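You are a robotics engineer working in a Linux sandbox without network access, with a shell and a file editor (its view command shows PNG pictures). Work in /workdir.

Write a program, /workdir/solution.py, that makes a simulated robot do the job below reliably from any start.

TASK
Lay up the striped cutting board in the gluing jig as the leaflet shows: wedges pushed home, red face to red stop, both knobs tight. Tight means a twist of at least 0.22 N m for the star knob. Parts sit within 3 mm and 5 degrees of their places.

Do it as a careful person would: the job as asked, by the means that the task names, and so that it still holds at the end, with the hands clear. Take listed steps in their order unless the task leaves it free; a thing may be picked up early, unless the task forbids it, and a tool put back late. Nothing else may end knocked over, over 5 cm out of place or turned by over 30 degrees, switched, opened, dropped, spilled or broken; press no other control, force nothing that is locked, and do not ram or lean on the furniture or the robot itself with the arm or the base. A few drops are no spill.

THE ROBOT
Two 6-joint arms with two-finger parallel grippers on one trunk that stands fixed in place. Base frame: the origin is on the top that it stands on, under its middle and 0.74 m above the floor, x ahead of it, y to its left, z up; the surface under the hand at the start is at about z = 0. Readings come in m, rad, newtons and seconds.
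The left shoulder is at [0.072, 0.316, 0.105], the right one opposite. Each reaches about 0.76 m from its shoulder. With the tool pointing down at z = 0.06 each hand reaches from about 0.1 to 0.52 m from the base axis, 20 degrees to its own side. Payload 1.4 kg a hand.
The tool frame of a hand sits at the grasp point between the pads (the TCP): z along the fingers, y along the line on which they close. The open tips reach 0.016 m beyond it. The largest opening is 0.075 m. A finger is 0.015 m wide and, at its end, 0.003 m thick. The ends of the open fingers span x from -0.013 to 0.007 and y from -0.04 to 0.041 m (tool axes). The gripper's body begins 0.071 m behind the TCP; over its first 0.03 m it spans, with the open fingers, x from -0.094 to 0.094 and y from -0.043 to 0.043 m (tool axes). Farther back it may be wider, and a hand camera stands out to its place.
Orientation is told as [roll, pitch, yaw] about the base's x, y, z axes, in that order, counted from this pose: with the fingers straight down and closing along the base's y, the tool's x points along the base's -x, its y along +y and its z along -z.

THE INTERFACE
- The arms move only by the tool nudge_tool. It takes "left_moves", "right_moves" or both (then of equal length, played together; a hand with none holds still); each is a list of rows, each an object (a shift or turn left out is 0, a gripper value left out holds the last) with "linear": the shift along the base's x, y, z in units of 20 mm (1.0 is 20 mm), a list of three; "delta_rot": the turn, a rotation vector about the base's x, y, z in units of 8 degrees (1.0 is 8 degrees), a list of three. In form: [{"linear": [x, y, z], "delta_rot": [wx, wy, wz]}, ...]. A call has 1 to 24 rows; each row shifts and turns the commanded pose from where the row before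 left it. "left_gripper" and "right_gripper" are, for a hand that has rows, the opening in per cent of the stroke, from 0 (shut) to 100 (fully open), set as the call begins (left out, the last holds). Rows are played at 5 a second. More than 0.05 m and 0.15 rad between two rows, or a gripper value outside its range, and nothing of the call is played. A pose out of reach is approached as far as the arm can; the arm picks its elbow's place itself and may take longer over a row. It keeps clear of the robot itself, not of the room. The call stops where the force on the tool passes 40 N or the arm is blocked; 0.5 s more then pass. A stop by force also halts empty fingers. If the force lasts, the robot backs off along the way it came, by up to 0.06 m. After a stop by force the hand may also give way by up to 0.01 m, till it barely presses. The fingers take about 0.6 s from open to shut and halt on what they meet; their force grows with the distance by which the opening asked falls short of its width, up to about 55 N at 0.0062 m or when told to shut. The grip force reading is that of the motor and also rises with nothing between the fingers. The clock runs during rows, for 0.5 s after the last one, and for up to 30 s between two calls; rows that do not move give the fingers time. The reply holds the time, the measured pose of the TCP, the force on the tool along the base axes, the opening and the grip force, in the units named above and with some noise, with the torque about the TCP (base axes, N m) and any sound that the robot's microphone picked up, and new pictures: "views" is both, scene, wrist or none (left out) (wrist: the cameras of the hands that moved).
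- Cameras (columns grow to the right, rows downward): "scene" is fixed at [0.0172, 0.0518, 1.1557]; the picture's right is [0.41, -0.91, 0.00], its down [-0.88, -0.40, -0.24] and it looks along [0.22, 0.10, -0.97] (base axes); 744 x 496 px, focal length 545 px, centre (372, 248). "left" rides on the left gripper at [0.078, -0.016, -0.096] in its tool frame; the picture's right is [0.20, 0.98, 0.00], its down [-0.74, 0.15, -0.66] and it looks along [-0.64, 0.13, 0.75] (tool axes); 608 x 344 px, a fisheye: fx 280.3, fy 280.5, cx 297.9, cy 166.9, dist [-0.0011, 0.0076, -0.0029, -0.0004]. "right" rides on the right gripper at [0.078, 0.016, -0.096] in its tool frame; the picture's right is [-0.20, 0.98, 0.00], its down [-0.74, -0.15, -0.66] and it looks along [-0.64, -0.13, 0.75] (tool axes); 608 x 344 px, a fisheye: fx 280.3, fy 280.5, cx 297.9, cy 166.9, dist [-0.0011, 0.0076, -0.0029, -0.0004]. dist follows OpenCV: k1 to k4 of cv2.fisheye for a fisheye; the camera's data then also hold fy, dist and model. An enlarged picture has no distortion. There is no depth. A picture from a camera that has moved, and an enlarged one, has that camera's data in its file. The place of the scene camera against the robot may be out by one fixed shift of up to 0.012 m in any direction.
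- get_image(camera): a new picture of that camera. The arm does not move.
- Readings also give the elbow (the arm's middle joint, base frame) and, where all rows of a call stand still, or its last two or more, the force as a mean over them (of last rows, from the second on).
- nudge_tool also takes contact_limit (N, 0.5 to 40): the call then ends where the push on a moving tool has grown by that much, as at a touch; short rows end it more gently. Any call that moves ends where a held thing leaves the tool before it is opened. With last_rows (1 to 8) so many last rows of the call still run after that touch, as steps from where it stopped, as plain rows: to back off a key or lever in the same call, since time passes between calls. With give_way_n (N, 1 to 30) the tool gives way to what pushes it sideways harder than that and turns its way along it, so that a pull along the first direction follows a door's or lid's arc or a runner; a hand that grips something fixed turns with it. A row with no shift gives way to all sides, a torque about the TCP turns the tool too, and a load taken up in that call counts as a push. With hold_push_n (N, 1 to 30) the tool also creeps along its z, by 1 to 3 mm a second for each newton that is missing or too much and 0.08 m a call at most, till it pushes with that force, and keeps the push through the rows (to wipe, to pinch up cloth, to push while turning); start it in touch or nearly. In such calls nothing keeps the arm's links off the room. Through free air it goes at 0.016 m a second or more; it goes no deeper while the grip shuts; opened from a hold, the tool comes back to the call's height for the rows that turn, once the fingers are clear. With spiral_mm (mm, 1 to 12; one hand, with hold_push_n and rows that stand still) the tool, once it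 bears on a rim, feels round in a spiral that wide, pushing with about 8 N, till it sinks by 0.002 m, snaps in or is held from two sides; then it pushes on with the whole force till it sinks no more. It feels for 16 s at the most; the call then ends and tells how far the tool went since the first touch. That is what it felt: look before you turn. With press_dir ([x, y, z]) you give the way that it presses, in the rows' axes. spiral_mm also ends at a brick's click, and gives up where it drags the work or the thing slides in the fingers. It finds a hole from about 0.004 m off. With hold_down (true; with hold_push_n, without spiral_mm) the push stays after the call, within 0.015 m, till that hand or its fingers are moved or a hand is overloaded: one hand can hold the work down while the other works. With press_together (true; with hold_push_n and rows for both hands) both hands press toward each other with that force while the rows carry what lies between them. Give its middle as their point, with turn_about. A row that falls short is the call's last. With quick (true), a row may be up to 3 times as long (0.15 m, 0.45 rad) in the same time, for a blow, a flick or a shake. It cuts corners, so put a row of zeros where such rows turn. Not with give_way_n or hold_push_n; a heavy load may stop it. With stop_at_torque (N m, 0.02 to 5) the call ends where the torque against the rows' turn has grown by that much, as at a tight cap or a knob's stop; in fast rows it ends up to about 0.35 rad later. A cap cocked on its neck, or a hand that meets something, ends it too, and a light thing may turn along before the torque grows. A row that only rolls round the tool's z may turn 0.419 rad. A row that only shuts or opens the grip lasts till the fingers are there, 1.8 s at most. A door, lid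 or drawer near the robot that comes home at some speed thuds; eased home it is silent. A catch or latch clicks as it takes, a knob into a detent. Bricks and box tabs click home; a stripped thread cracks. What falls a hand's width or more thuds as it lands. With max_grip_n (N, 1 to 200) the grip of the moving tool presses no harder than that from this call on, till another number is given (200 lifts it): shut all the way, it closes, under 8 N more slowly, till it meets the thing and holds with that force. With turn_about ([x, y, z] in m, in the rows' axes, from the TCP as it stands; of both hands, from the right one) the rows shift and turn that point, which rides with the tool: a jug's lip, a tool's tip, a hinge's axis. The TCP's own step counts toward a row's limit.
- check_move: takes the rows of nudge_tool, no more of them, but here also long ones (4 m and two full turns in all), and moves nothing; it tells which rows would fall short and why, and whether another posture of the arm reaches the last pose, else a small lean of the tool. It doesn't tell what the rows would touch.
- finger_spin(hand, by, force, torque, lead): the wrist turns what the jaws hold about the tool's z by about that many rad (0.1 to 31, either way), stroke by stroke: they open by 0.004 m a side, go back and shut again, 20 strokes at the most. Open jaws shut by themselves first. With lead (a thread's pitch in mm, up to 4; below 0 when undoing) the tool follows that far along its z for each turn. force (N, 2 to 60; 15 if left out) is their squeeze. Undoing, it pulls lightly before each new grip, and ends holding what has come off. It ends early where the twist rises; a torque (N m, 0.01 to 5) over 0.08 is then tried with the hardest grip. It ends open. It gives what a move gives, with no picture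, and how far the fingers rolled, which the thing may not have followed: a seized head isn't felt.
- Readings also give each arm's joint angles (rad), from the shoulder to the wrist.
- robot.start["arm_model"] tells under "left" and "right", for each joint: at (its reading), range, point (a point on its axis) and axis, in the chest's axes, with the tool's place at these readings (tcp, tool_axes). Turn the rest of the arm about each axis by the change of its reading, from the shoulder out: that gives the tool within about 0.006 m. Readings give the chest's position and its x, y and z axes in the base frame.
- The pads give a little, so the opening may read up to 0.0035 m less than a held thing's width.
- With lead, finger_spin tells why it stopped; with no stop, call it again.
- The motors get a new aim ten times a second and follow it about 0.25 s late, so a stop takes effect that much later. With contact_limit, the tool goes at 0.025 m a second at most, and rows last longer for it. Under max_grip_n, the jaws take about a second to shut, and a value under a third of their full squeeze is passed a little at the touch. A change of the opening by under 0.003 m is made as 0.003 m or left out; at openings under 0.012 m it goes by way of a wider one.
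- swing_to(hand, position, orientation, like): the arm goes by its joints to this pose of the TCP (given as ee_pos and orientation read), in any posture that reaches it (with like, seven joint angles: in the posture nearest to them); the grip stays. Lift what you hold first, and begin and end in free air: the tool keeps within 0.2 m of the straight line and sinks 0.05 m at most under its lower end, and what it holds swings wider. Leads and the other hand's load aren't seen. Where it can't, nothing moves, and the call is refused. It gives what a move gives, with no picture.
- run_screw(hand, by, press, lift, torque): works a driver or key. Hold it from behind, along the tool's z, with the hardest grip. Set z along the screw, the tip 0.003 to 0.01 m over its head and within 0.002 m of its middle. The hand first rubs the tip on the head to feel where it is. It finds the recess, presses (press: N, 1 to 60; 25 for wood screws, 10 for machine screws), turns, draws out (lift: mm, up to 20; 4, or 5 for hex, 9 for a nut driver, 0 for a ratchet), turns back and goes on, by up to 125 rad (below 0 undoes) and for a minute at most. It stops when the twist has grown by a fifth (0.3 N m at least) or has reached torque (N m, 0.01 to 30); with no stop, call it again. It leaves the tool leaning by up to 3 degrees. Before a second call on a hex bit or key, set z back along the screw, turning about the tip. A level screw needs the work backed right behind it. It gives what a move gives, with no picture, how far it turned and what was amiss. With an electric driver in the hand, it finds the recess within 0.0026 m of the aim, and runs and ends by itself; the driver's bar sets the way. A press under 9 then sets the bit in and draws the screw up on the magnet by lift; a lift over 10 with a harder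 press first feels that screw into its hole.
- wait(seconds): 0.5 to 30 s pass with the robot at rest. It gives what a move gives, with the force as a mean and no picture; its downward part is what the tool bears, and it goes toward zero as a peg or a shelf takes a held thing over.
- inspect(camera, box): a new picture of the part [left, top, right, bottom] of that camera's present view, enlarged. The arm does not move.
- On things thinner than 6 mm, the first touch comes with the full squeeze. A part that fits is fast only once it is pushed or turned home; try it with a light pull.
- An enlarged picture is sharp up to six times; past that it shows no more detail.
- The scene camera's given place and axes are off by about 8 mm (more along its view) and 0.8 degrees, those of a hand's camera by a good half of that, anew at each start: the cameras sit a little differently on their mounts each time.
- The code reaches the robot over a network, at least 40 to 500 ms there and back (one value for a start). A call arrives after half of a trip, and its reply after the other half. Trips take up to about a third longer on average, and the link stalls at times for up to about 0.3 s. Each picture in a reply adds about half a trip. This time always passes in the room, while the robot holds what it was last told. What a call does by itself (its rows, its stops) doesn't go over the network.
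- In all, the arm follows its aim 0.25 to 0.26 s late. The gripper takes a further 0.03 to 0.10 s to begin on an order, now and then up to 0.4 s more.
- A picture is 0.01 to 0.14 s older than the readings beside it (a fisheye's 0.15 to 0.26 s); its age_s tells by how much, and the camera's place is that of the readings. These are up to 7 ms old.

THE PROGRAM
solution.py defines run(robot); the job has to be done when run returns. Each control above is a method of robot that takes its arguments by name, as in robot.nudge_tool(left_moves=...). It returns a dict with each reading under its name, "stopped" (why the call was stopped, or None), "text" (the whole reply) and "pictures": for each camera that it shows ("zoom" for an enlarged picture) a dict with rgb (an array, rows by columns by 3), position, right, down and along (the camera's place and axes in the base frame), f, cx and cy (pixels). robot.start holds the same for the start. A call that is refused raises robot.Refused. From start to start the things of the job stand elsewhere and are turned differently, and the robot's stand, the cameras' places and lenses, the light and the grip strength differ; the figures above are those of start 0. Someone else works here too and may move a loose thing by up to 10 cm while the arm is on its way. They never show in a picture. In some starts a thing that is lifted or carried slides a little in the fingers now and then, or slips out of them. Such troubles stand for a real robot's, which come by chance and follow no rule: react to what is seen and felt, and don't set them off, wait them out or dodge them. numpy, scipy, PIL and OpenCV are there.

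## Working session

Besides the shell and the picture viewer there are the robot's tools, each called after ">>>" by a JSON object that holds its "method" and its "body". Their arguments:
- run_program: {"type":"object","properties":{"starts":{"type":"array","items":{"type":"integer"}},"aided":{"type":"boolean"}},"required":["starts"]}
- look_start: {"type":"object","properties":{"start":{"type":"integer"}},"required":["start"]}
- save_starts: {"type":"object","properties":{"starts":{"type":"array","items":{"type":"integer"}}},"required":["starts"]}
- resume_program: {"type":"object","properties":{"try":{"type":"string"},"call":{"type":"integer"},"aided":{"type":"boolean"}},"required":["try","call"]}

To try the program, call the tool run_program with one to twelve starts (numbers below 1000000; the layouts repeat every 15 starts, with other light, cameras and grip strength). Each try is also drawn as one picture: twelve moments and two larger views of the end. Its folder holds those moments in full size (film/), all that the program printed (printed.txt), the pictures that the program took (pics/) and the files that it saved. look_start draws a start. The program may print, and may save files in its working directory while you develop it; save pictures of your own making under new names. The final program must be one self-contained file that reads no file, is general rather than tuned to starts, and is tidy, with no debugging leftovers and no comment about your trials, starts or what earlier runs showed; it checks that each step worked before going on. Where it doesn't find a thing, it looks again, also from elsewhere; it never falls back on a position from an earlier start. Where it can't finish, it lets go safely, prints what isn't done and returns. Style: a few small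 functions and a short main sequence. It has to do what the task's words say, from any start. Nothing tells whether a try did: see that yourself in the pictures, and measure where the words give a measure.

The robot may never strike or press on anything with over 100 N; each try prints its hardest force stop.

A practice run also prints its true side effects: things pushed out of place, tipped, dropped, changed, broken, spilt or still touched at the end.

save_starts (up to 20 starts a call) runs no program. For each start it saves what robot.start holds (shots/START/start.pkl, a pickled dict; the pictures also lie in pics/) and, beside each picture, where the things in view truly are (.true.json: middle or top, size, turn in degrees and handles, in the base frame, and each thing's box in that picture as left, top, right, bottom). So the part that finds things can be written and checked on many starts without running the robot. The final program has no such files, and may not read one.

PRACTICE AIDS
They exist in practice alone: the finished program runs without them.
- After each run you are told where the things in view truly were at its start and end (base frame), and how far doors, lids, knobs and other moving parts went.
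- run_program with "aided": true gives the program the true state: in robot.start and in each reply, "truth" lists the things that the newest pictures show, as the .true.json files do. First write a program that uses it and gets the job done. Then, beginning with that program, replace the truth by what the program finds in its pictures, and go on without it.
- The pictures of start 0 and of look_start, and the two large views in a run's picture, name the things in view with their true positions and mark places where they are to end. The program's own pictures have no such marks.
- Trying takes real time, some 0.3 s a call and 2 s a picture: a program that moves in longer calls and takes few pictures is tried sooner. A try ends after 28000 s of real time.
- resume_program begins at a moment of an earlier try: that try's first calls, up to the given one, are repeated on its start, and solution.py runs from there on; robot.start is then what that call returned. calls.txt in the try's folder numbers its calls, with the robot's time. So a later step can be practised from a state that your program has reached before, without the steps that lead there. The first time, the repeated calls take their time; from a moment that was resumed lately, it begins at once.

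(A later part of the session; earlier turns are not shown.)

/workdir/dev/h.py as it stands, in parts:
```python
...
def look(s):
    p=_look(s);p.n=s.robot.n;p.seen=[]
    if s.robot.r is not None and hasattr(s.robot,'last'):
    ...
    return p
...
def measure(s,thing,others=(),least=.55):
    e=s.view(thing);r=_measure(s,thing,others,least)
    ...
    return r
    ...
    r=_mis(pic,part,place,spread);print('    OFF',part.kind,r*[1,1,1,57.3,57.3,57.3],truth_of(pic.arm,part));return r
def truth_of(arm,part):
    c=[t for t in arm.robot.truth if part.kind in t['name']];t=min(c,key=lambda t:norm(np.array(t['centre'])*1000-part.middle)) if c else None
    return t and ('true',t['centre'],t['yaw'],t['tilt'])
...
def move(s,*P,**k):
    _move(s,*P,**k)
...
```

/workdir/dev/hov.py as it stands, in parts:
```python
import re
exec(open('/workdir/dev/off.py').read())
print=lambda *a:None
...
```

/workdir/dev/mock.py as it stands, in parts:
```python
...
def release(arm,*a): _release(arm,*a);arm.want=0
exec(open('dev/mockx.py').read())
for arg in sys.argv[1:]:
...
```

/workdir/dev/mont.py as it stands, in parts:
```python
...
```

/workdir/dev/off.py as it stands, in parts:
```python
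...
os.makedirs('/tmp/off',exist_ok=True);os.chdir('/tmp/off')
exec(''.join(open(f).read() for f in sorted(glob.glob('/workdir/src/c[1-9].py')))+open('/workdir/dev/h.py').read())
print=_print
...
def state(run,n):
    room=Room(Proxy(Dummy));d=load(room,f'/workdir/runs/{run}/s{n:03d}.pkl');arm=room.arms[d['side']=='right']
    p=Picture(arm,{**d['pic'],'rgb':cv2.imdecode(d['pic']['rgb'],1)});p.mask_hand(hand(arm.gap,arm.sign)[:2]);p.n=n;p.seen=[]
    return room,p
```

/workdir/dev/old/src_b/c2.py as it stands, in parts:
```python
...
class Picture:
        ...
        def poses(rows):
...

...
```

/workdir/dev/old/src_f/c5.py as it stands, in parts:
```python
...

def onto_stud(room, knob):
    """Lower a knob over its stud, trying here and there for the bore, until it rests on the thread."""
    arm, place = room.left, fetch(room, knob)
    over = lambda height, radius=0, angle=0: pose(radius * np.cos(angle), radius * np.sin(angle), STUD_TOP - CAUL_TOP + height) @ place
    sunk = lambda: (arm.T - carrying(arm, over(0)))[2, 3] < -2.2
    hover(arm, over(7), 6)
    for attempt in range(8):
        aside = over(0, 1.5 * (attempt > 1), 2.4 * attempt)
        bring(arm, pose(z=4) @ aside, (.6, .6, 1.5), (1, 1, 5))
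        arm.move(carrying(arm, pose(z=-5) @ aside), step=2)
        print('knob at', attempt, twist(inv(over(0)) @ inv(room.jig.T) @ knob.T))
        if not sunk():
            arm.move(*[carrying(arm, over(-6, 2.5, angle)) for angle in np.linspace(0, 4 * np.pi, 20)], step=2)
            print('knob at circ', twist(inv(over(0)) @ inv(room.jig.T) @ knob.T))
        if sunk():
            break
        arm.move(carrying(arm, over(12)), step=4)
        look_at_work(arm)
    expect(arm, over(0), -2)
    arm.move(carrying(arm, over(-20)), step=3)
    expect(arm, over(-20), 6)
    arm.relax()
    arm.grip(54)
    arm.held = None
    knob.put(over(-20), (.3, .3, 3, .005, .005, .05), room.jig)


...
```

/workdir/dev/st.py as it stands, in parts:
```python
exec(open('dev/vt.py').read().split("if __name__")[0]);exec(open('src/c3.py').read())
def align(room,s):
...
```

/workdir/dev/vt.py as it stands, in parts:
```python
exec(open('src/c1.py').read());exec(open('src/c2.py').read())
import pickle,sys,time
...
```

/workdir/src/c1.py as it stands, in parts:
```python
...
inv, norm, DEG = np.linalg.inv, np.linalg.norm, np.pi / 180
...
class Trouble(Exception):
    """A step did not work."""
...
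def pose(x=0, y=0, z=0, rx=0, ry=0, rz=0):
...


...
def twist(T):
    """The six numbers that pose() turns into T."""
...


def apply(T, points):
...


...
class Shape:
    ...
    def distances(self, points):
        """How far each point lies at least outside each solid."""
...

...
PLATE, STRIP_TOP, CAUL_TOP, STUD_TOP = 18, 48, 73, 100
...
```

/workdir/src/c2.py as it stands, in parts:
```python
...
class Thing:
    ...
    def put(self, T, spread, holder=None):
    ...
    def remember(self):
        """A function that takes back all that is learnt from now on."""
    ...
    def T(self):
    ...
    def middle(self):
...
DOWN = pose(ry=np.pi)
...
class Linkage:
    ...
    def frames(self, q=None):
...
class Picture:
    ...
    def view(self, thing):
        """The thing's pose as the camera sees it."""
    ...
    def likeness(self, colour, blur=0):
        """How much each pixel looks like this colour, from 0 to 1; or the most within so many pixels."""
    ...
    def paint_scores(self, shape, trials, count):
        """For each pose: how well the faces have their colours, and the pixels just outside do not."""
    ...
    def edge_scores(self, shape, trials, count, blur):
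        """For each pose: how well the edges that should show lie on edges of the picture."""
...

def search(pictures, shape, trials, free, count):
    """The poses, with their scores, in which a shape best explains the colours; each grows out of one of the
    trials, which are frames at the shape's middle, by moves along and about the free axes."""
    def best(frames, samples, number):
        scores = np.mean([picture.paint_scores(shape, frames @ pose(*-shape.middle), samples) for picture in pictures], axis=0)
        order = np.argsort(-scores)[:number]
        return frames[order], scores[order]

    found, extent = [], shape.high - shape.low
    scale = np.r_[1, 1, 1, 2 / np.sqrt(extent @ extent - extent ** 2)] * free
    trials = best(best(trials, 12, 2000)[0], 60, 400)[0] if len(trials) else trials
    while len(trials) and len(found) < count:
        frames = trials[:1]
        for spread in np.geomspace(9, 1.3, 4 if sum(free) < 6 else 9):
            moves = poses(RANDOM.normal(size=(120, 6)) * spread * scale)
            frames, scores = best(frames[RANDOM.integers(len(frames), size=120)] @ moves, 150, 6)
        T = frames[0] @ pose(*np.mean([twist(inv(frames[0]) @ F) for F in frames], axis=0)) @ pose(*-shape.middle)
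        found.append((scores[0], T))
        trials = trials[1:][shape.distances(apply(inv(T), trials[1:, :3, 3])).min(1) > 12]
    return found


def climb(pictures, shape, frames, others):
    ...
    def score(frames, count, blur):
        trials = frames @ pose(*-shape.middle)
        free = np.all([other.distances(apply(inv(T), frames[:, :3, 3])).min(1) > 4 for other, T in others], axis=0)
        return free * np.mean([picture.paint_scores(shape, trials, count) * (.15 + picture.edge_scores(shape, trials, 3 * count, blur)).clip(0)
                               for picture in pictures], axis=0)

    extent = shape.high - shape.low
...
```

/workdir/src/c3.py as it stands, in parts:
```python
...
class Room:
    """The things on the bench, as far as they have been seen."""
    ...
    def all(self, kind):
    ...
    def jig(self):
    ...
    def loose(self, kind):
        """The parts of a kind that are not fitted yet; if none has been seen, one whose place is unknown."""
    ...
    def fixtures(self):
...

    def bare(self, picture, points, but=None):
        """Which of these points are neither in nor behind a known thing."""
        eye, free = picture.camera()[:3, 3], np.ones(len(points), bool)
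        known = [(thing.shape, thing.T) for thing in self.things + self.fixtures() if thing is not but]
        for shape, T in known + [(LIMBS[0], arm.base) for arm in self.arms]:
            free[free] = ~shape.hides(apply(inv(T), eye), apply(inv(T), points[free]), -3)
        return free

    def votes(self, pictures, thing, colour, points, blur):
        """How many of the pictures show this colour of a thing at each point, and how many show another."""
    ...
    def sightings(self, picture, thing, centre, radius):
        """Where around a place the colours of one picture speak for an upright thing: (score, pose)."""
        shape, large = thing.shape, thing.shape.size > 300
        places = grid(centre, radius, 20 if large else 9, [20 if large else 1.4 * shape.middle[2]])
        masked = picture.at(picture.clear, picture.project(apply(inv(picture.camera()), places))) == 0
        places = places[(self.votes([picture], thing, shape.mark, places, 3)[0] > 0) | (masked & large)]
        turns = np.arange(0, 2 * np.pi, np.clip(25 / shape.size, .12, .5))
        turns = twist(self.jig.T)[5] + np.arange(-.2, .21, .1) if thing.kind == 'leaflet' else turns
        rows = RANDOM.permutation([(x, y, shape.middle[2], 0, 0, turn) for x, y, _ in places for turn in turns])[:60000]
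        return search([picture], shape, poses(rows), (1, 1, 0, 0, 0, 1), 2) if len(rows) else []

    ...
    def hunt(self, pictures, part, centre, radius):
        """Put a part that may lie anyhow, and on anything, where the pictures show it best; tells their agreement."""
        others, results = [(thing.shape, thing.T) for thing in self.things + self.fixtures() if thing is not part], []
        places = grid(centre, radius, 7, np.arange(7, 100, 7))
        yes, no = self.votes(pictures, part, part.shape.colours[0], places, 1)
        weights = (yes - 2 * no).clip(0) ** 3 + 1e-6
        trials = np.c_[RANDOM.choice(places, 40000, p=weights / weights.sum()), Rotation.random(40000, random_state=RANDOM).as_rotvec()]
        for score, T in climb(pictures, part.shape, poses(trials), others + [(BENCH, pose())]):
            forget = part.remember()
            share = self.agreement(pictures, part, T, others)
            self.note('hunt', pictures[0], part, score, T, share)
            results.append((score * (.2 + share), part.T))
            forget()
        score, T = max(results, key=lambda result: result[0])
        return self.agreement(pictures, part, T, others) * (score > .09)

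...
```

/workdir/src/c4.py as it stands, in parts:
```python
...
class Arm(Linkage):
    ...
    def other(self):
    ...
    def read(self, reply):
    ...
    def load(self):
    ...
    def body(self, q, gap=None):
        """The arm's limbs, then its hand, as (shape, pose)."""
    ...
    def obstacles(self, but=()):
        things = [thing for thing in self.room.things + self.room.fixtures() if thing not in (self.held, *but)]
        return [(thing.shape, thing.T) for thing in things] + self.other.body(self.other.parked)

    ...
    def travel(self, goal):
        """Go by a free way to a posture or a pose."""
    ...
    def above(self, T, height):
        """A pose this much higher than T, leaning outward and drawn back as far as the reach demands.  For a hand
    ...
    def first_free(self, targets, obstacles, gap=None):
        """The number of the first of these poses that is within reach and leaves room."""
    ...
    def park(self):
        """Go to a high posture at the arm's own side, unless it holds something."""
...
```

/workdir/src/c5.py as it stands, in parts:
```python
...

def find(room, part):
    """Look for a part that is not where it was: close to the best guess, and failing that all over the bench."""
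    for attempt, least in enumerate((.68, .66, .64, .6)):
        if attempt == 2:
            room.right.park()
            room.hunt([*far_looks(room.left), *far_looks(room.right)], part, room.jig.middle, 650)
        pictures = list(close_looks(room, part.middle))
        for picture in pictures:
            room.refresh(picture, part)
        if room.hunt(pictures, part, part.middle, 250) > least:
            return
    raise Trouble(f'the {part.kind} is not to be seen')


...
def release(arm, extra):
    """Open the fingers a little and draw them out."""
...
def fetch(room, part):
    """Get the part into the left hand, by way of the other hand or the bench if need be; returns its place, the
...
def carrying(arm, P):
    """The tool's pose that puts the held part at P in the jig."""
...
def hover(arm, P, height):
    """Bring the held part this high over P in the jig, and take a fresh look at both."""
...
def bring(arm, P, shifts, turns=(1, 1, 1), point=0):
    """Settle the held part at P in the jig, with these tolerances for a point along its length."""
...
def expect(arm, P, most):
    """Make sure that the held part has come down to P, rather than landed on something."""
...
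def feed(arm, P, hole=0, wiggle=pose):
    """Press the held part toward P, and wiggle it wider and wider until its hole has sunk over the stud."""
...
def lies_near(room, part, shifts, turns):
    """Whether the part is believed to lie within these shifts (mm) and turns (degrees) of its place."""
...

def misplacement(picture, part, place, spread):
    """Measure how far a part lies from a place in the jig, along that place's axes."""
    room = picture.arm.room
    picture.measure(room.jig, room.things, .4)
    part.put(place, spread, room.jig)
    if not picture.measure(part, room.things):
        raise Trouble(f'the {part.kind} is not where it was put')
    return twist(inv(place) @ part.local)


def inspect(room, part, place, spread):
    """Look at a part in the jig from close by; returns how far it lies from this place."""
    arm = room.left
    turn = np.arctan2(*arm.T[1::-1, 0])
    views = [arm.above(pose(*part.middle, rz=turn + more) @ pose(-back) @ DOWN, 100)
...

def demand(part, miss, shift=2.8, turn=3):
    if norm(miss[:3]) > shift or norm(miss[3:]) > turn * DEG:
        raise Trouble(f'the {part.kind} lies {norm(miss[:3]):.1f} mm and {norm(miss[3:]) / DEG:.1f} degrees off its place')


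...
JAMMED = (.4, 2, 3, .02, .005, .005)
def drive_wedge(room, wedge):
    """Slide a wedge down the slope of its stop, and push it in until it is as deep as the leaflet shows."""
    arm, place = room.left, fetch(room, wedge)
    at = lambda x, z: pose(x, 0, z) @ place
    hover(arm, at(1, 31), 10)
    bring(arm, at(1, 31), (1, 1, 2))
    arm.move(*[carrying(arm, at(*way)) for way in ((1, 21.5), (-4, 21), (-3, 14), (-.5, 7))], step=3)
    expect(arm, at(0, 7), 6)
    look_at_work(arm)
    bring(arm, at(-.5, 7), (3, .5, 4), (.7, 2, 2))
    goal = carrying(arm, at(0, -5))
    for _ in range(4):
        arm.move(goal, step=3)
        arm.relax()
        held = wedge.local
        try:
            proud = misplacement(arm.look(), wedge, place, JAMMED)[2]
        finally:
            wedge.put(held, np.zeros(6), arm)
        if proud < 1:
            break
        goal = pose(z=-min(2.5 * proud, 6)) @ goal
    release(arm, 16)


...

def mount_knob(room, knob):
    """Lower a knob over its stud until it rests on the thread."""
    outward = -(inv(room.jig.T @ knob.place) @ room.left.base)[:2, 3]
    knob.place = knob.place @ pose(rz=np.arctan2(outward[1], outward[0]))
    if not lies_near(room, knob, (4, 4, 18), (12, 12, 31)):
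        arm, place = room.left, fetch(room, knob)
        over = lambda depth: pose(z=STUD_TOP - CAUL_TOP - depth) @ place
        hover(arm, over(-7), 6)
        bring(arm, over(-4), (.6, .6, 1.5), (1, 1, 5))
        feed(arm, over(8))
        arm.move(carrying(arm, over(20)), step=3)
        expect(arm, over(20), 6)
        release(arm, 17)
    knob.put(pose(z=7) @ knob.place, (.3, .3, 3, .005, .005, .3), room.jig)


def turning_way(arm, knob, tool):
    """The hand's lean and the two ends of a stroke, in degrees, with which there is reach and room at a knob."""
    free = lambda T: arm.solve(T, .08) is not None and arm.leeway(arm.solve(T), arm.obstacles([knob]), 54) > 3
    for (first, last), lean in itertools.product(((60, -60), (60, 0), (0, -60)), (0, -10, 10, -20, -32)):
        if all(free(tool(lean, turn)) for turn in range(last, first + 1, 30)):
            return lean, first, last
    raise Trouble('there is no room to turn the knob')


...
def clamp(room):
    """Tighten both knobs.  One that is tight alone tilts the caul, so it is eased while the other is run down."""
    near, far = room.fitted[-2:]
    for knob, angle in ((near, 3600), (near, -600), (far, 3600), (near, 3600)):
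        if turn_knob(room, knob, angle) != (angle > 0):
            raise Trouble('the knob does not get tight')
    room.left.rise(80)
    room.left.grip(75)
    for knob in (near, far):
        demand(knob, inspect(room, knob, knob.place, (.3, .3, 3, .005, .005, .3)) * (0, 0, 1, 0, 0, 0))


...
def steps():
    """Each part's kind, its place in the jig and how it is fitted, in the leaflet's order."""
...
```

```bash
cd /workdir && cat > dev/kn.py <<'E'
import re
exec(open('/workdir/dev/off.py').read())
print=lambda *a:None
C=[]
for f in sorted(glob.glob('/workdir/runs/03[1-9]*/log.txt')):
    run=f.split('/')[-2];L=open(f).read().split('\n')
    for i,l in enumerate(L):
        if re.match('> inspect +(knob|caul|wedge)',l):
            m=[re.match(r' *measure#(\d+) (knob|caul|wedge)',x) for x in L[i:i+12]];m=[x for x in m if x]
            if m: C.append((run,int(m[0].group(1)),m[0].group(2)))
for run,n,kind in sorted(C,key=lambda c:c[2]):
    out=[]
    room,pic=state(run,n);d=pickle.load(open(f'/workdir/runs/{run}/s{n:03d}.pkl','rb'))
    k=[t for t in room.loose('knob') if t.middle[2]>50 or kind!='knob'][0]
    pic.measure(room.jig,room.things,.4)
    for place in [p for kk,p,_ in steps() if kk=='knob']:
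      if kind=='knob' and norm((room.jig.T@place)[:2,3]-k.middle[:2])>50: continue
      for turn in (0,20,40):
        f=k.remember();k.put(place@pose(z=3,rz=turn*DEG),(.5,.5,4,.005,.005,.15),room.jig)
        r=pic.measure(k,room.things,.1);out.append('%5.1f (%.2f)'%((k.local-place)[2,3],pic.share or 0));f()
    _print(kind,run[4:],n,*out)
E
OMP_NUM_THREADS=1 python3 dev/kn.py 2>&1 | grep -v "^wedge" ;
```

```text
caul start26 461   0.7 (0.26)   0.8 (0.17)   0.4 (0.26)  -4.4 (0.53)   4.4 (0.40)   2.8 (0.41)
caul start48 587   2.5 (0.14)   4.2 (0.10)  -0.2 (0.22)   1.8 (0.33)   1.8 (0.35)   0.9 (0.35)
caul start53 1170  -0.1 (0.21)   5.8 (0.15)  -2.9 (0.12)  -1.0 (0.41)   0.4 (0.48)   0.1 (0.56)
caul start105 508   0.2 (0.27)   1.4 (0.22)   0.6 (0.19)   7.7 (0.29)   6.1 (0.37)   0.3 (0.45)
caul start108 546   1.4 (0.18)   0.6 (0.26)   1.0 (0.20)   1.8 (0.36)   0.0 (0.33)   1.3 (0.28)
caul start109 505   1.1 (0.19)   0.1 (0.19)   0.6 (0.21)  -3.8 (0.57)   3.0 (0.48)   2.8 (0.46)
knob start26 637  -3.3 (0.84)  -3.1 (0.89)  -3.4 (0.84)
knob start48 820  -1.5 (0.57)  -2.2 (0.69)  -2.5 (0.70)
knob start53 1370  -2.9 (0.83)  -1.6 (0.40)  -3.1 (0.84)
knob start105 706  -2.9 (0.84)  -3.0 (0.78)  -2.9 (0.78)
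knob start105 890   1.0 (0.78)   1.1 (0.80)   1.2 (0.84)
knob start108 753  -1.7 (0.41)  -2.5 (0.84)  -2.6 (0.86)
knob start108 890   1.8 (0.83)   1.6 (0.87)   1.6 (0.88)
knob start108 1473   4.6 (0.40)   1.4 (0.84)   1.4 (0.82)
knob start109 699  -2.8 (0.72)  -2.9 (0.74)  -1.6 (0.49)
knob start109 826   0.9 (0.72)   1.0 (0.73)   1.2 (0.72)
knob start109 868   1.1 (0.77)   1.1 (0.76)   1.0 (0.77)
knob start109 999   1.0 (0.77)   0.9 (0.76)   0.9 (0.72)
knob start109 1029   2.8 (0.42)   0.8 (0.81)   0.8 (0.82)
```

```bash
cd /workdir && python3 - <<'E'
def sub(path,a,b,n=1):
    s=open(path).read();assert s.count(a)==n,(a,s.count(a));open(path,'w').write(s.replace(a,b))
def between(path,a,b,new):
    s=open(path).read();i=s.index(a);j=s.index(b,i) if b else len(s);open(path,'w').write(s[:i]+new+s[j:])
c5='src/c5.py'
between(c5,"def find(room, part)","    for attempt, least in",'''def view(room, part, place):
    """A close picture of a part's place in the jig."""
    arm, middle = room.left, apply(room.jig.T @ place, part.shape.middle)
    turn = np.arctan2(*arm.T[1::-1, 0])
    views = [arm.above(pose(*middle, rz=turn + more) @ pose(-back) @ DOWN, 100)
             for back in ((80, 40, 0) if part.shape.long else (20, 0)) for more in (np.pi, 0, 2.5, -2.5)]
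    arm.other.park()
    arm.travel(views[arm.first_free(views, arm.obstacles())])
    picture = arm.look()
    picture.measure(room.jig, room.things, .4)
    return picture


def knob_height(room, knob):
    """How far above its place a knob is seen on its stud; without end if it is not there."""
    picture, forget = view(room, knob, knob.place), knob.remember()
    for turn in (0, 20, 40):
        knob.put(knob.place @ pose(z=3, rz=turn * DEG), (.5, .5, 4, .005, .005, .15), room.jig)
        if picture.measure(knob, room.things, .64):
            return (knob.local - knob.place)[2, 3]
    forget()
    return np.inf


def find(room, part):
    """Look for a part that is not where it was: close to the best guess, and failing that all over the bench."""
    if part.kind == 'knob' and knob_height(room, part) < 20:
        return
''')
between(c5,"def misplacement(","def demand(",'''def misplacement(picture, part, place, spread):
    """Measure how far a part lies from a place in the jig, along that place's axes."""
    room = picture.arm.room
    part.put(place, spread, room.jig)
    if not picture.measure(part, room.things):
        raise Trouble(f'the {part.kind} is not where it was put')
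    return twist(inv(place) @ part.local)


def inspect(room, part, place, spread):
    return misplacement(view(room, part, place), part, place, spread)


''')
sub(c5,"""        held = wedge.local
        try:
            proud = misplacement(arm.look(), wedge, place, JAMMED)[2]
""","""        held, picture = wedge.local, arm.look()
        picture.measure(room.jig, room.things, .4)
        try:
            proud = misplacement(picture, wedge, place, JAMMED)[2]
""")
between(c5,"def mount_knob(","def turning_way",'''def onto_stud(room, knob):
    """Lower a knob over its stud until it rests on the thread."""
    arm, place = room.left, fetch(room, knob)
    over = lambda depth: pose(z=STUD_TOP - CAUL_TOP - depth) @ place
    hover(arm, over(-7), 6)
    bring(arm, over(-4), (.6, .6, 1.5), (1, 1, 5))
    feed(arm, over(8))
    arm.move(carrying(arm, over(20)), step=3)
    expect(arm, over(20), 6)
    release(arm, 17)


def mount_knob(room, knob):
    outward = -(inv(room.jig.T @ knob.place) @ room.left.base)[:2, 3]
    knob.place = knob.place @ pose(rz=np.arctan2(outward[1], outward[0]))
    if not lies_near(room, knob, (4, 4, 20), (12, 12, 31)):
        onto_stud(room, knob)
    if knob_height(room, knob) > 20:
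        raise Trouble('the knob is not on its stud')


''')
sub(c5,"""    for knob in (near, far):
        demand(knob, inspect(room, knob, knob.place, (.3, .3, 3, .005, .005, .3)) * (0, 0, 1, 0, 0, 0))
""","""    if max(knob_height(room, far), knob_height(room, near)) > 2:
        raise Trouble('a knob is not seen to be run down')
""")
s=open('dev/h.py').read()
s=s.replace("def truth_of(","_kh=knob_height\ndef knob_height(room,k):\n    r=_kh(room,k);print('    OFF knob %.1f'%r,truth_of(room.left,k));return r\ndef truth_of(")
open('dev/h.py','w').write(s)
s=open('dev/mockx.py').read()
s+="def knob_height(room,k): view(room,k,k.place);k.put(k.place,np.zeros(6),room.jig);return 0\n"
open('dev/mockx.py','w').write(s)
E
grep -n "view" src/c5.py | head -20; sed -n '1,/checkpoint c0/p' runs/036_start112/log.txt | grep "maple" | sed 's/  */ /g' | cut -c1-130; python3 -c "
import pickle;d=pickle.load(open('runs/036_start112/s028.pkl','rb'));print([(t['name'],t['centre'],t['yaw']) for t in d['truth']])"
```

```text
5:LOOKOUTS = {'left': [lookout(*view) for view in ((.4, -1), (-.1, -1), (-.5, -1), (-.8, 1), (-.3, 1), (.2, 1), (.7, 1))],
7:            + [lookout(*view) for view in ((.4, 1), (-.1, 1), (.9, -1), (.5, -1), (.2, -1))]}
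11:    """Learn from its view of the fingers how the camera sits on the hand."""
37:        views = [arm.above(spot @ pose(rz=turn * share) @ pose(-back) @ DOWN, height)
39:        arm.travel(views[arm.first_free(views, arm.obstacles())])
63:def view(room, part, place):
67:    views = [arm.above(pose(*middle, rz=turn + more) @ pose(-back) @ DOWN, 100)
70:    arm.travel(views[arm.first_free(views, arm.obstacles())])
78:    picture, forget = view(room, knob, knob.place), knob.remember()
406:    return misplacement(view(room, part, place), part, place, spread)
 seek #6 maple 0.93 [697.2 336. 15. ] -134 tilt 0
 measure#6 maple True share 0.97 moved [-3.03 0.25 -1.39 -0.04 -0.15 -0.22]
 measure#6 maple True share 0.97 moved [-0.06 0.09 -0.18 0.01 -0.02 -0. ]
 measure#9 maple True share 0.91 moved [0.04 0.46 0.66 0.05 0.06 0.01]
 measure#12 maple True share 1.00 moved [ 0.48 0.97 0.21 0.05 0. -0.07]
 measure#16 maple True share 0.93 moved [ 1.06 -1.94 -2.1 -0.24 -0.11 -0.01]
 measure#19 maple True share 0.97 moved [-3.44 -2.15 1. 0.04 0.13 0.36]
 measure#22 maple True share 0.96 moved [ 1.33 0.25 -1.01 -0.06 -0.09 -0.11]
 measure#28 maple True share 0.98 moved [-0.96 -0.63 2.42 0.02 0.19 0.07]
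 measure#31 maple True share 0.97 moved [ 1.03 6.6 -2.37 0.1 -0.15 -0.38]
 measure#35 maple True share 0.61 moved [ 2.14 -6.84 -4.77 -0.13 -0.34 0.45]
 seek #28 maple 0.62 [205.03 277.66 15. ] 45 tilt 0
 measure#28 maple False share 0.48 moved [-0. 0. 0. 0. 0. 0.]
 fail #28 maple 0.00 [203.36 277.7 14.55] 45 tilt 0
 seek #16 maple 0.56 [608.76 245.74 15. ] 50 tilt 0
 measure#16 maple True share 0.75 moved [-44.83 2.21 -0.21 0.02 0.01 -3.01]
 measure#6 maple True share 0.73 moved [ 0.95 -1.12 0.78 -0.08 -0.07 0.17]
 measure#9 maple True share 0.69 moved [ 0.21 -0.19 0.26 -0.02 -0.05 -0.07]
 measure#12 maple True share 0.62 moved [-0.05 -0.77 0.39 -0.05 -0.03 -0.07]
 measure#16 maple True share 0.71 moved [-0.38 1.76 -1.32 0.2 0.01 0.01]
 measure#19 maple True share 0.62 moved [ 1.78 0.89 0.39 -0.02 -0.09 0.17]
 measure#28 maple False share 0.35 moved [ 0. 0. -0. 0. 0. 0.]
 measure#31 maple False share 0.39 moved [ 0. -0. 0. 0. 0. 0.]
 measure#35 maple False share 0.32 moved [ 0. -0. 0. 0. 0. 0.]
 thing maple [698.61 339.69 -0.51] [ 0. -0.03 -133.85] in jig [ 22.18 307.46 -0.63 0.05 -0.08 -89.05]
 thing maple [578.3 214.14 -0.47] [ 0.07 -0.01 46.73] in jig [ 25.3 133.61 -0.55 0.02 -0.01 91.55]
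[('cherry strip', [0.639, 0.394, 0.015], -127.0), ('maple strip', [0.213, 0.264, 0.015], 47.0), ('walnut strip', [0.157, 0.017, 0.015], -130.0), ('padauk strip', [0.28, 0.482, 0.015], -163.0), ('maple strip', [0.702, 0.338, 0.015], -134.0), ('cherry strip', [0.556, 0.568, 0.015], 143.0), ('wedge', [0.042, 0.142, 0.033], -28.0), ('wedge', [0.4, -0.093, 0.033], -116.0), ('oak caul', [0.24, -0.056, 0.013], -45.0), ('star knob', [0.042, -0.149, 0.012], 29.0), ('star knob', [0.229, -0.174, 0.012], -33.0), ('lid', [0.267, -0.351, 0.088], -135.0), ('leaflet', [0.627, 0.035, 0.133], -135.0)]
```

```bash
cd /workdir && sed -i 's/^def view(room, part, place)/def look_at_place(room, part, place)/; s/= view(room, knob, knob.place)/= look_at_place(room, knob, knob.place)/; s/misplacement(view(room/misplacement(look_at_place(room/' src/c5.py && sed -i 's/: view(room,k/: look_at_place(room,k/' dev/mockx.py && cat dev/sv.py && python3 - <<'E'
import cv2,numpy as np,pickle
out=[]
for n in (6,9,12,16,19,22,25,28,31,35):
    try: d=pickle.load(open(f'runs/036_start112/s{n:03d}.pkl','rb'))
    except Exception: print('no',n);continue
    im=cv2.imdecode(d['pic']['rgb'],1)[...,::-1].copy();cv2.putText(im,str(n),(5,25),0,.8,(0,255,0),2);out.append(im)
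out+= [out[0]*0]*(-len(out)%3)
cv2.imwrite('dev/m1.png',np.vstack([np.hstack(out[i:i+3]) for i in range(0,len(out),3)]))
E
```

```text
# offline survey replay on saved looks: sv.py [-v] [-cSEED] runs...
exec(open('/workdir/dev/off.py').read())
import re
args=[a for a in sys.argv[1:] if a[0]!='-'];V='-v' in sys.argv;C=[int(a[2:]) for a in sys.argv if a[:2]=='-c']
if not V: print=lambda *a:None
draw=(lambda p:None) if not V else draw
def truth0(s):
    out=[]
    for f in glob.glob(f'/workdir/runs/{s}/s0[0-5]*.pkl')[:0]: pass
    for f in sorted(glob.glob(f'/workdir/runs/{s}/s0[0-4]*.pkl'))[:13]:
        for t in pickle.load(open(f,'rb'))['truth'] or []:
            if not any(t['name']==o['name'] and norm(np.subtract(t['centre'],o['centre']))<.01 for o in out): out.append(t)
    return out
for run in args:
    last=pickle.load(open(f'/workdir/runs/{run}/c0.pkl','rb'))['n'];L=[]
    for f in sorted(glob.glob(f'/workdir/runs/{run}/s[0-9]*.pkl')):
        if int(f[-7:-4])<=last: d=pickle.load(open(f,'rb'));L.append((int(f[-7:-4]),d['side'],d['arms'][d['side']=='right'],d['pic']))
    rs=np.random.default_rng([int(run[-2:])]+C);gain={}
    for side in('left','right'):
        im=np.mean([np.median(np.log(cv2.imdecode(l[3]['rgb'],1)[230:280,150:200].reshape(-1,3)+4.),axis=0) for l in L if l[1]==side],axis=0)
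        cast=rs.uniform(-.11,.11,2)+(.04,.03);want=rs.uniform(-.3,.3)+np.array([cast[0],0,-cast[1]])
        gain[side]=np.exp(want-(im-im[1])) if C else 1
    def near(arm,q): return min((l for l in L if l[1]==arm.side),key=lambda l:norm(l[2]['q']-q))
    def travel(arm,q): arm.q=arm.goal=q
    def look(arm):
        n,_,a,p=near(arm,arm.q);arm.q,arm.gap=a['q'],a['gap'];pic=Picture(arm,{**p,'rgb':(cv2.imdecode(p['rgb'],1)*gain[arm.side]).clip(0,255)});pic.n=n;pic.seen=[];return pic
    Arm.travel,Arm.look,Arm.rise,Arm.park=travel,look,lambda *a:0,lambda *a:0
    Arm.leeway=lambda arm,q,*a,**k:60*(norm(near(arm,q)[2]['q']-q)<.1)
    room=Room(Proxy(Dummy));t0=time.process_time()
    try: survey(room)
    except Trouble as e: _print(run,e);continue
    T=truth0(run);pairs=[]
    for t in room.things:
        c=[np.array(o['centre'])*1000 for o in T if t.kind in o['name']]
        if t.kind=='leaflet': LF=(c[0]-t.middle)[:2] if c else np.zeros(2)
        if c and t.kind!='leaflet': pairs.append((t.kind,(min(c,key=lambda c:norm(c-t.middle))-t.middle)[:2],t.middle))
    m=np.median([p[1] for p in pairs],axis=0)
    H=room.filter.slope(lambda:(inv(room.jig.T)@room.right.tool(lookout(0,1)))[:2,3],np.r_[room.right.index,room.jig.index])[1]
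    _print(run[-2:],'cpu %.0f'%(time.process_time()-t0),'missing',[k for k in WANTED if len(room.all(k))<WANTED[k]],'' if room.all('tub') else 'notub','leaf',(LF-m).round(),'shift',m.round(),'right %.0f'%np.sqrt(np.trace(H@room.filter.P@H.T)),[(k,int(norm(e-m)),c[:2].round()) for k,e,c in pairs if norm(e-m)>9])
```

View /workdir/dev/m1.png

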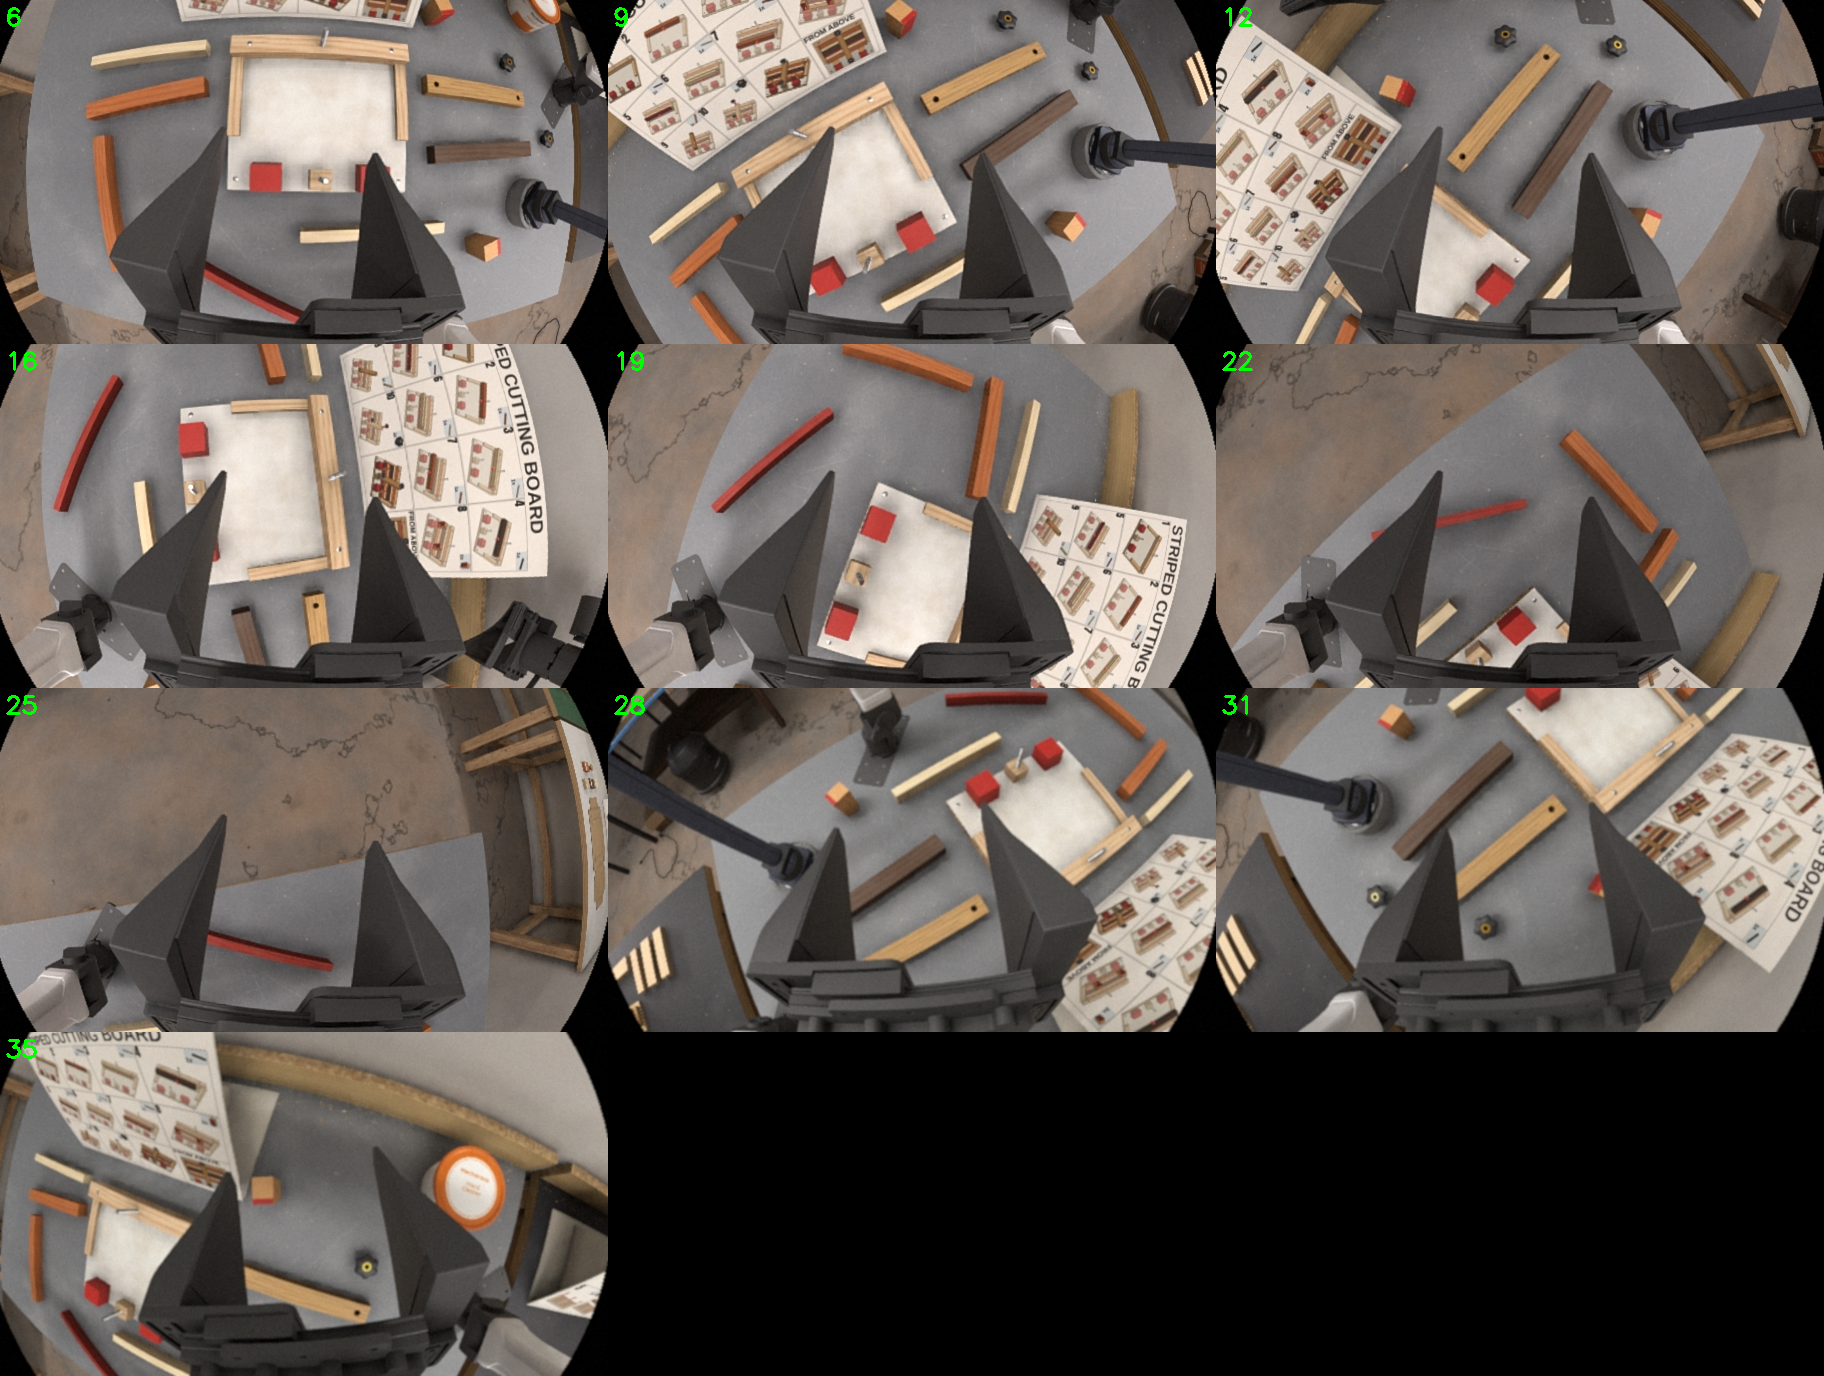

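```bash
cd /workdir && python3 - <<'E'
def sub(path,a,b,n=1):
    s=open(path).read();assert s.count(a)==n,(a,s.count(a));open(path,'w').write(s.replace(a,b))
def between(path,a,b,new):
    s=open(path).read();i=s.index(a);j=s.index(b,i) if b else len(s);open(path,'w').write(s[:i]+new+s[j:])
c2,c3='src/c2.py','src/c3.py'
between(c2,"def search(","    trials = best(best(",'''def unblocked(shape, frames, others):
    """Which of these frames at a shape's middle keep its core out of the other (shape, pose)."""
    core = np.array([frames[:, :3, 3] + x * frames[:, :3, 0] for x in ((-105, -55, 0, 55, 105) if shape.long else (0,))])
    free = np.ones(core.shape[:2], bool)
    for other, T in others:
        points = apply(inv(T), core)
        near = free & ((points > other.low - 4) & (points < other.high + 4)).all(2)
        free[near] = other.distances(points[near]).min(1) > 4
    return free.all(0)


def search(picture, shape, trials, others):
    """Two poses, with their scores, in which an upright shape best explains the colours; each grows out of one of
    the trials, which are frames at the shape's middle."""
    def best(frames, samples, number):
        scores = unblocked(shape, frames, others) * picture.paint_scores(shape, frames @ pose(*-shape.middle), samples)
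        order = np.argsort(-scores)[:number]
        return frames[order], scores[order]

    found, scale = [], np.array([1, 1, 0, 0, 0, 2 / norm((shape.high - shape.low)[:2])])
''')
sub(c2,"    trials = best(best(trials, 12, 2000)[0], 60, 400)[0] if len(trials) else trials\n    while len(trials) and len(found) < count:","    trials = best(best(trials, 12, 2000)[0], 60, 400)[0]\n    while len(trials) and len(found) < 2:")
sub(c2,"np.geomspace(9, 1.3, 4 if sum(free) < 6 else 9)","np.geomspace(9, 1.3, 4)")
sub(c2,"""        free = np.all([other.distances(apply(inv(T), frames[:, :3, 3])).min(1) > 4 for other, T in others], axis=0)
        return free * np.mean([picture.paint_scores(shape, trials, count) * (.15 + picture.edge_scores(shape, trials, 3 * count, blur)).clip(0)
                               for picture in pictures], axis=0)
""","""        scores = [picture.paint_scores(shape, trials, count) * (.15 + picture.edge_scores(shape, trials, 3 * count, blur)).clip(0)
                  for picture in pictures]
        return unblocked(shape, frames, others) * np.mean(scores, axis=0)
""")
sub(c3,"search([picture], shape, poses(rows), (1, 1, 0, 0, 0, 1), 2)","search(picture, shape, poses(rows), self.solids(thing))")
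sub(c3,'''    def bare(self, picture''','''    def solids(self, *but):
        """The (shape, pose) of all that is known."""
        return [(thing.shape, thing.T) for thing in self.things + self.fixtures() if thing not in but]

    def bare(self, picture''')
sub(c3,"""        known = [(thing.shape, thing.T) for thing in self.things + self.fixtures() if thing is not but]
        for shape, T in known + [""","""        for shape, T in self.solids(but) + [""")
sub(c3,"others, results = [(thing.shape, thing.T) for thing in self.things + self.fixtures() if thing is not part], []","others, results = self.solids(part), []")
sub('src/c4.py',"""        things = [thing for thing in self.room.things + self.room.fixtures() if thing not in (self.held, *but)]
        return [(thing.shape, thing.T) for thing in things] + self.other.body(self.other.parked)""","""        return self.room.solids(self.held, *but) + self.other.body(self.other.parked)""")
E
OMP_NUM_THREADS=1 python3 dev/sv.py -v 036_start112 | grep "maple\|cpu" | sed 's/  */ /g' | cut -c1-150 | tail -22
```

```text
 measure#6 maple True share 0.97 moved [ 0.09 -0.12 -0.23 -0.01 0.03 -0.01]
 measure#9 maple True share 0.91 moved [-0.05 -0.67 0.82 -0.07 -0.07 0.01]
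 measure#12 maple True share 1.00 moved [-0.55 -1.1 0.22 -0.06 -0. -0.07]
 measure#16 maple True share 0.89 moved [-1.06 2.12 -2.18 0.25 0.11 -0.01]
 measure#19 maple True share 0.97 moved [ 3.42 2.27 0.87 -0.03 -0.12 0.36]
 measure#22 maple True share 0.96 moved [-1.33 -0.09 -1.15 0.08 0.1 -0.1 ]
 measure#28 maple True share 0.98 moved [ 1.08 0.91 2.64 -0.02 -0.2 0.09]
 measure#31 maple True share 0.97 moved [-0.93 -6.32 -2.13 -0.1 0.14 -0.37]
 measure#35 maple True share 0.61 moved [-2.17 6.63 -4.87 0.12 0.35 0.44]
 seek #28 maple 0.74 [203.88 272.98 15. ] 47 tilt 0
 measure#28 maple True share 0.89 moved [-2.54 -9.25 0.34 0.03 -0.06 0.07]
 measure#6 maple True share 0.96 moved [-0.54 -2.83 0.43 -0.11 0.06 -0.13]
 measure#9 maple True share 0.97 moved [ 0.31 -0.06 -0.01 -0.02 -0.05 0.04]
 measure#12 maple True share 0.66 moved [ 0.26 -0.34 0.02 -0.05 -0.03 -0.01]
 measure#16 maple True share 0.95 moved [-0.52 2.29 -0.09 0.26 0.01 0.02]
 measure#22 maple True share 0.83 moved [ 0.05 -0.69 0.16 -0.07 -0.04 -0.05]
 measure#25 maple True share 0.75 moved [ 0.82 -0.71 0.07 -0.07 -0.04 0.12]
 measure#28 maple True share 0.88 moved [ 0.01 0.01 0.01 0.02 0.01 -0. ]
 measure#31 maple False share 0.54 moved [-0.21 -0.48 -0.6 -0.03 0.06 -0.04]
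 measure#35 maple True share 0.74 moved [-0.85 -0.51 -1.18 -0.05 0.14 -0.01]
< survey cpu 22.7 
12 cpu 23 missing [] leaf [-0. -2.] shift [4. 2.] right 2 []
```

```bash
cd /workdir && cat > dev/sv2.py <<'E'
import sys
src=open('/workdir/dev/sv.py').read()
i=src.index('for run in args:')
exec(src[:i])
_s=Room.sightings
def sightings(s,p,t,*a):
    r=_s(s,p,t,*a)
    if t.kind=='maple' and len(s.all('maple'))==1:
        for sc,T in r:
            m=apply(T,t.shape.middle[None]);y,n=s.votes([q for q in PICS if q.arm is p.arm],t,'maple',m,9)
            _print('#',p.n,'%.2f'%sc,m[0].round(),y,n,s.bare(p,m,t))
        cv2.imwrite('/tmp/off/l%d.png'%p.n,p.likeness('maple')*255)
    return r
Room.sightings=sightings
_k=Room.seek
def seek(s,P,*a,**k):
    global PICS;PICS=P;return _k(s,P,*a,**k)
Room.seek=seek
exec(src[i:])
E
OMP_NUM_THREADS=1 python3 dev/sv2.py 036_start112; python3 dev/mont.py dev/m1.png 2 1 /tmp/off/l6.png /tmp/off/l9.png /tmp/off/l16.png /tmp/off/l28.png
```

```text
# 6 0.45 [231. 291.  15.] [3] [0] [ True]
# 6 0.26 [374. 762.  15.] [3] [0] [ True]
# 9 0.46 [260. 330.  15.] [4] [0] [ True]
# 9 0.27 [-173.  206.   15.] [3] [0] [ True]
# 12 0.40 [171. 237.  15.] [1] [0] [ True]
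# 12 0.20 [-219.  158.   15.] [3] [0] [ True]
# 16 0.48 [213. 276.  15.] [1] [1] [ True]
# 16 0.34 [644. 302.  15.] [5] [0] [ True]
# 19 0.12 [647. 262.  15.] [0] [0] [False]
# 19 0.10 [713. 315.  15.] [4] [0] [ True]
# 22 0.33 [278. 338.  15.] [4] [0] [ True]
# 22 0.20 [345. 737.  15.] [1] [0] [ True]
# 25 0.27 [154. 209.  15.] [2] [0] [ True]
# 25 0.30 [261. 644.  15.] [2] [2] [ True]
# 28 0.76 [204. 273.  15.] [1] [0] [ True]
# 28 0.31 [534. 278.  15.] [0] [0] [False]
# 31 0.32 [541. 272.  15.] [0] [0] [False]
# 31 0.39 [166. 232.  15.] [1] [0] [ True]
# 35 0.55 [233. 301.  15.] [2] [0] [ True]
# 35 0.40 [199. 280.  15.] [1] [0] [ True]
12 cpu 24 missing []  leaf [-0. -2.] shift [4. 2.] right 2 [][ WARN:0@12.849] global loadsave.cpp:1063 imwrite_ Unsupported depth image for selected encoder is fallbacked to CV_8U.
```

View /workdir/dev/m1.png

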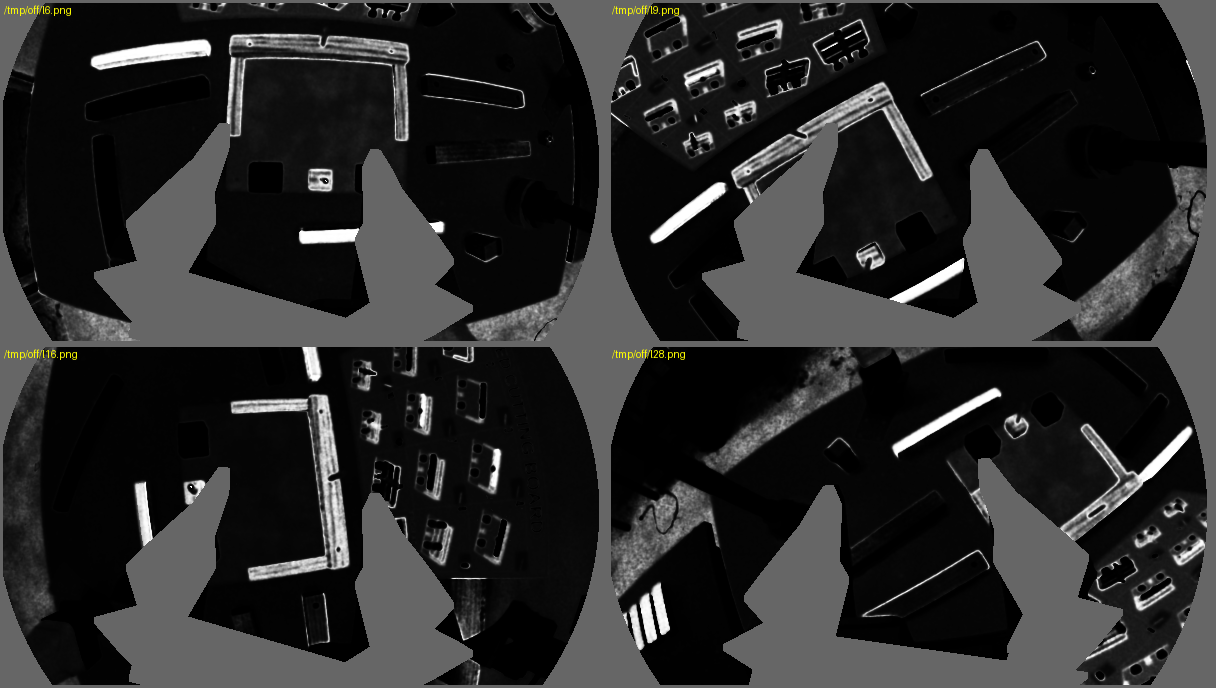

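```bash
cd /workdir && R=$(for d in runs/03[1-6]*; do [ -f $d/c0.pkl ] && ls $d/s006.pkl $d/s00[0-9].pkl >/dev/null 2>&1; [ -f $d/c0.pkl ] && ls $d/s0*.pkl >/dev/null 2>&1 && basename $d; done); echo $R | wc -w; A=$(echo $R | tr ' ' '\n' | awk 'NR%2'); B=$(echo $R | tr ' ' '\n' | awk 'NR%2==0'); (OMP_NUM_THREADS=1 python3 dev/sv.py $A > dev/o1 2>&1 & OMP_NUM_THREADS=1 python3 dev/sv.py $B > dev/o2 2>&1; wait); cut -c1-200 dev/o1 dev/o2
```

```text
27
22 cpu 25 missing []  leaf [-14.   1.] shift [4. 2.] right 2 []
24 cpu 29 missing []  leaf [-2. -2.] shift [5. 2.] right 1 []
26 cpu 31 missing []  leaf [-2. -0.] shift [-1.  1.] right 1 []
28 cpu 29 missing []  leaf [-11.   4.] shift [3. 2.] right 1 []
30 cpu 28 missing []  leaf [-0. -3.] shift [6. 2.] right 1 []
34 cpu 24 missing []  leaf [-1. -2.] shift [ 2. -0.] right 1 []
39 cpu 24 missing []  leaf [-2. -1.] shift [4. 2.] right 1 []
45 cpu 24 missing []  leaf [-2. -2.] shift [5. 3.] right 1 []
49 cpu 24 missing []  leaf [-2. -2.] shift [3. 1.] right 1 []
53 cpu 28 missing []  leaf [-6. -4.] shift [13. -3.] right 1 []
05 cpu 26 missing []  leaf [-1. -3.] shift [6. 3.] right 1 []
09 cpu 24 missing []  leaf [-2. -1.] shift [2. 1.] right 1 []
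13 cpu 27 missing []  leaf [-1. -3.] shift [14. -3.] right 1 []
16 cpu 27 missing []  leaf [-2. -1.] shift [1. 1.] right 1 []
23 cpu 30 missing []  leaf [ 1. -3.] shift [15. -2.] right 1 []
25 cpu 28 missing []  leaf [-0. -2.] shift [-16.  -2.] right 1 []
27 cpu 29 missing []  leaf [ 1. -4.] shift [-8.  0.] right 2 []
29 cpu 30 missing []  leaf [-2. -3.] shift [ 5. -3.] right 1 []
32 cpu 28 missing []  leaf [-1. -2.] shift [5. 4.] right 1 []
36 cpu 23 missing []  leaf [ 1. -3.] shift [ 6. -1.] right 1 []
42 cpu 24 missing []  leaf [-2. -4.] shift [-7.  0.] right 2 []
48 cpu 23 missing []  leaf [ 0. -1.] shift [3. 6.] right 1 []
52 cpu 19 missing []  leaf [ 0. -2.] shift [4. 2.] right 2 []
56 cpu 27 missing []  leaf [-1. -2.] shift [2. 1.] right 1 []
08 cpu 26 missing ['cherry']  leaf [-8. -6.] shift [1. 6.] right 2 [('maple', 9, array([320., -99.]))]
12 cpu 18 missing []  leaf [-0. -1.] shift [4. 3.] right 2 []
14 cpu 27 missing []  leaf [-0.  0.] shift [4. 2.] right 1 []
```

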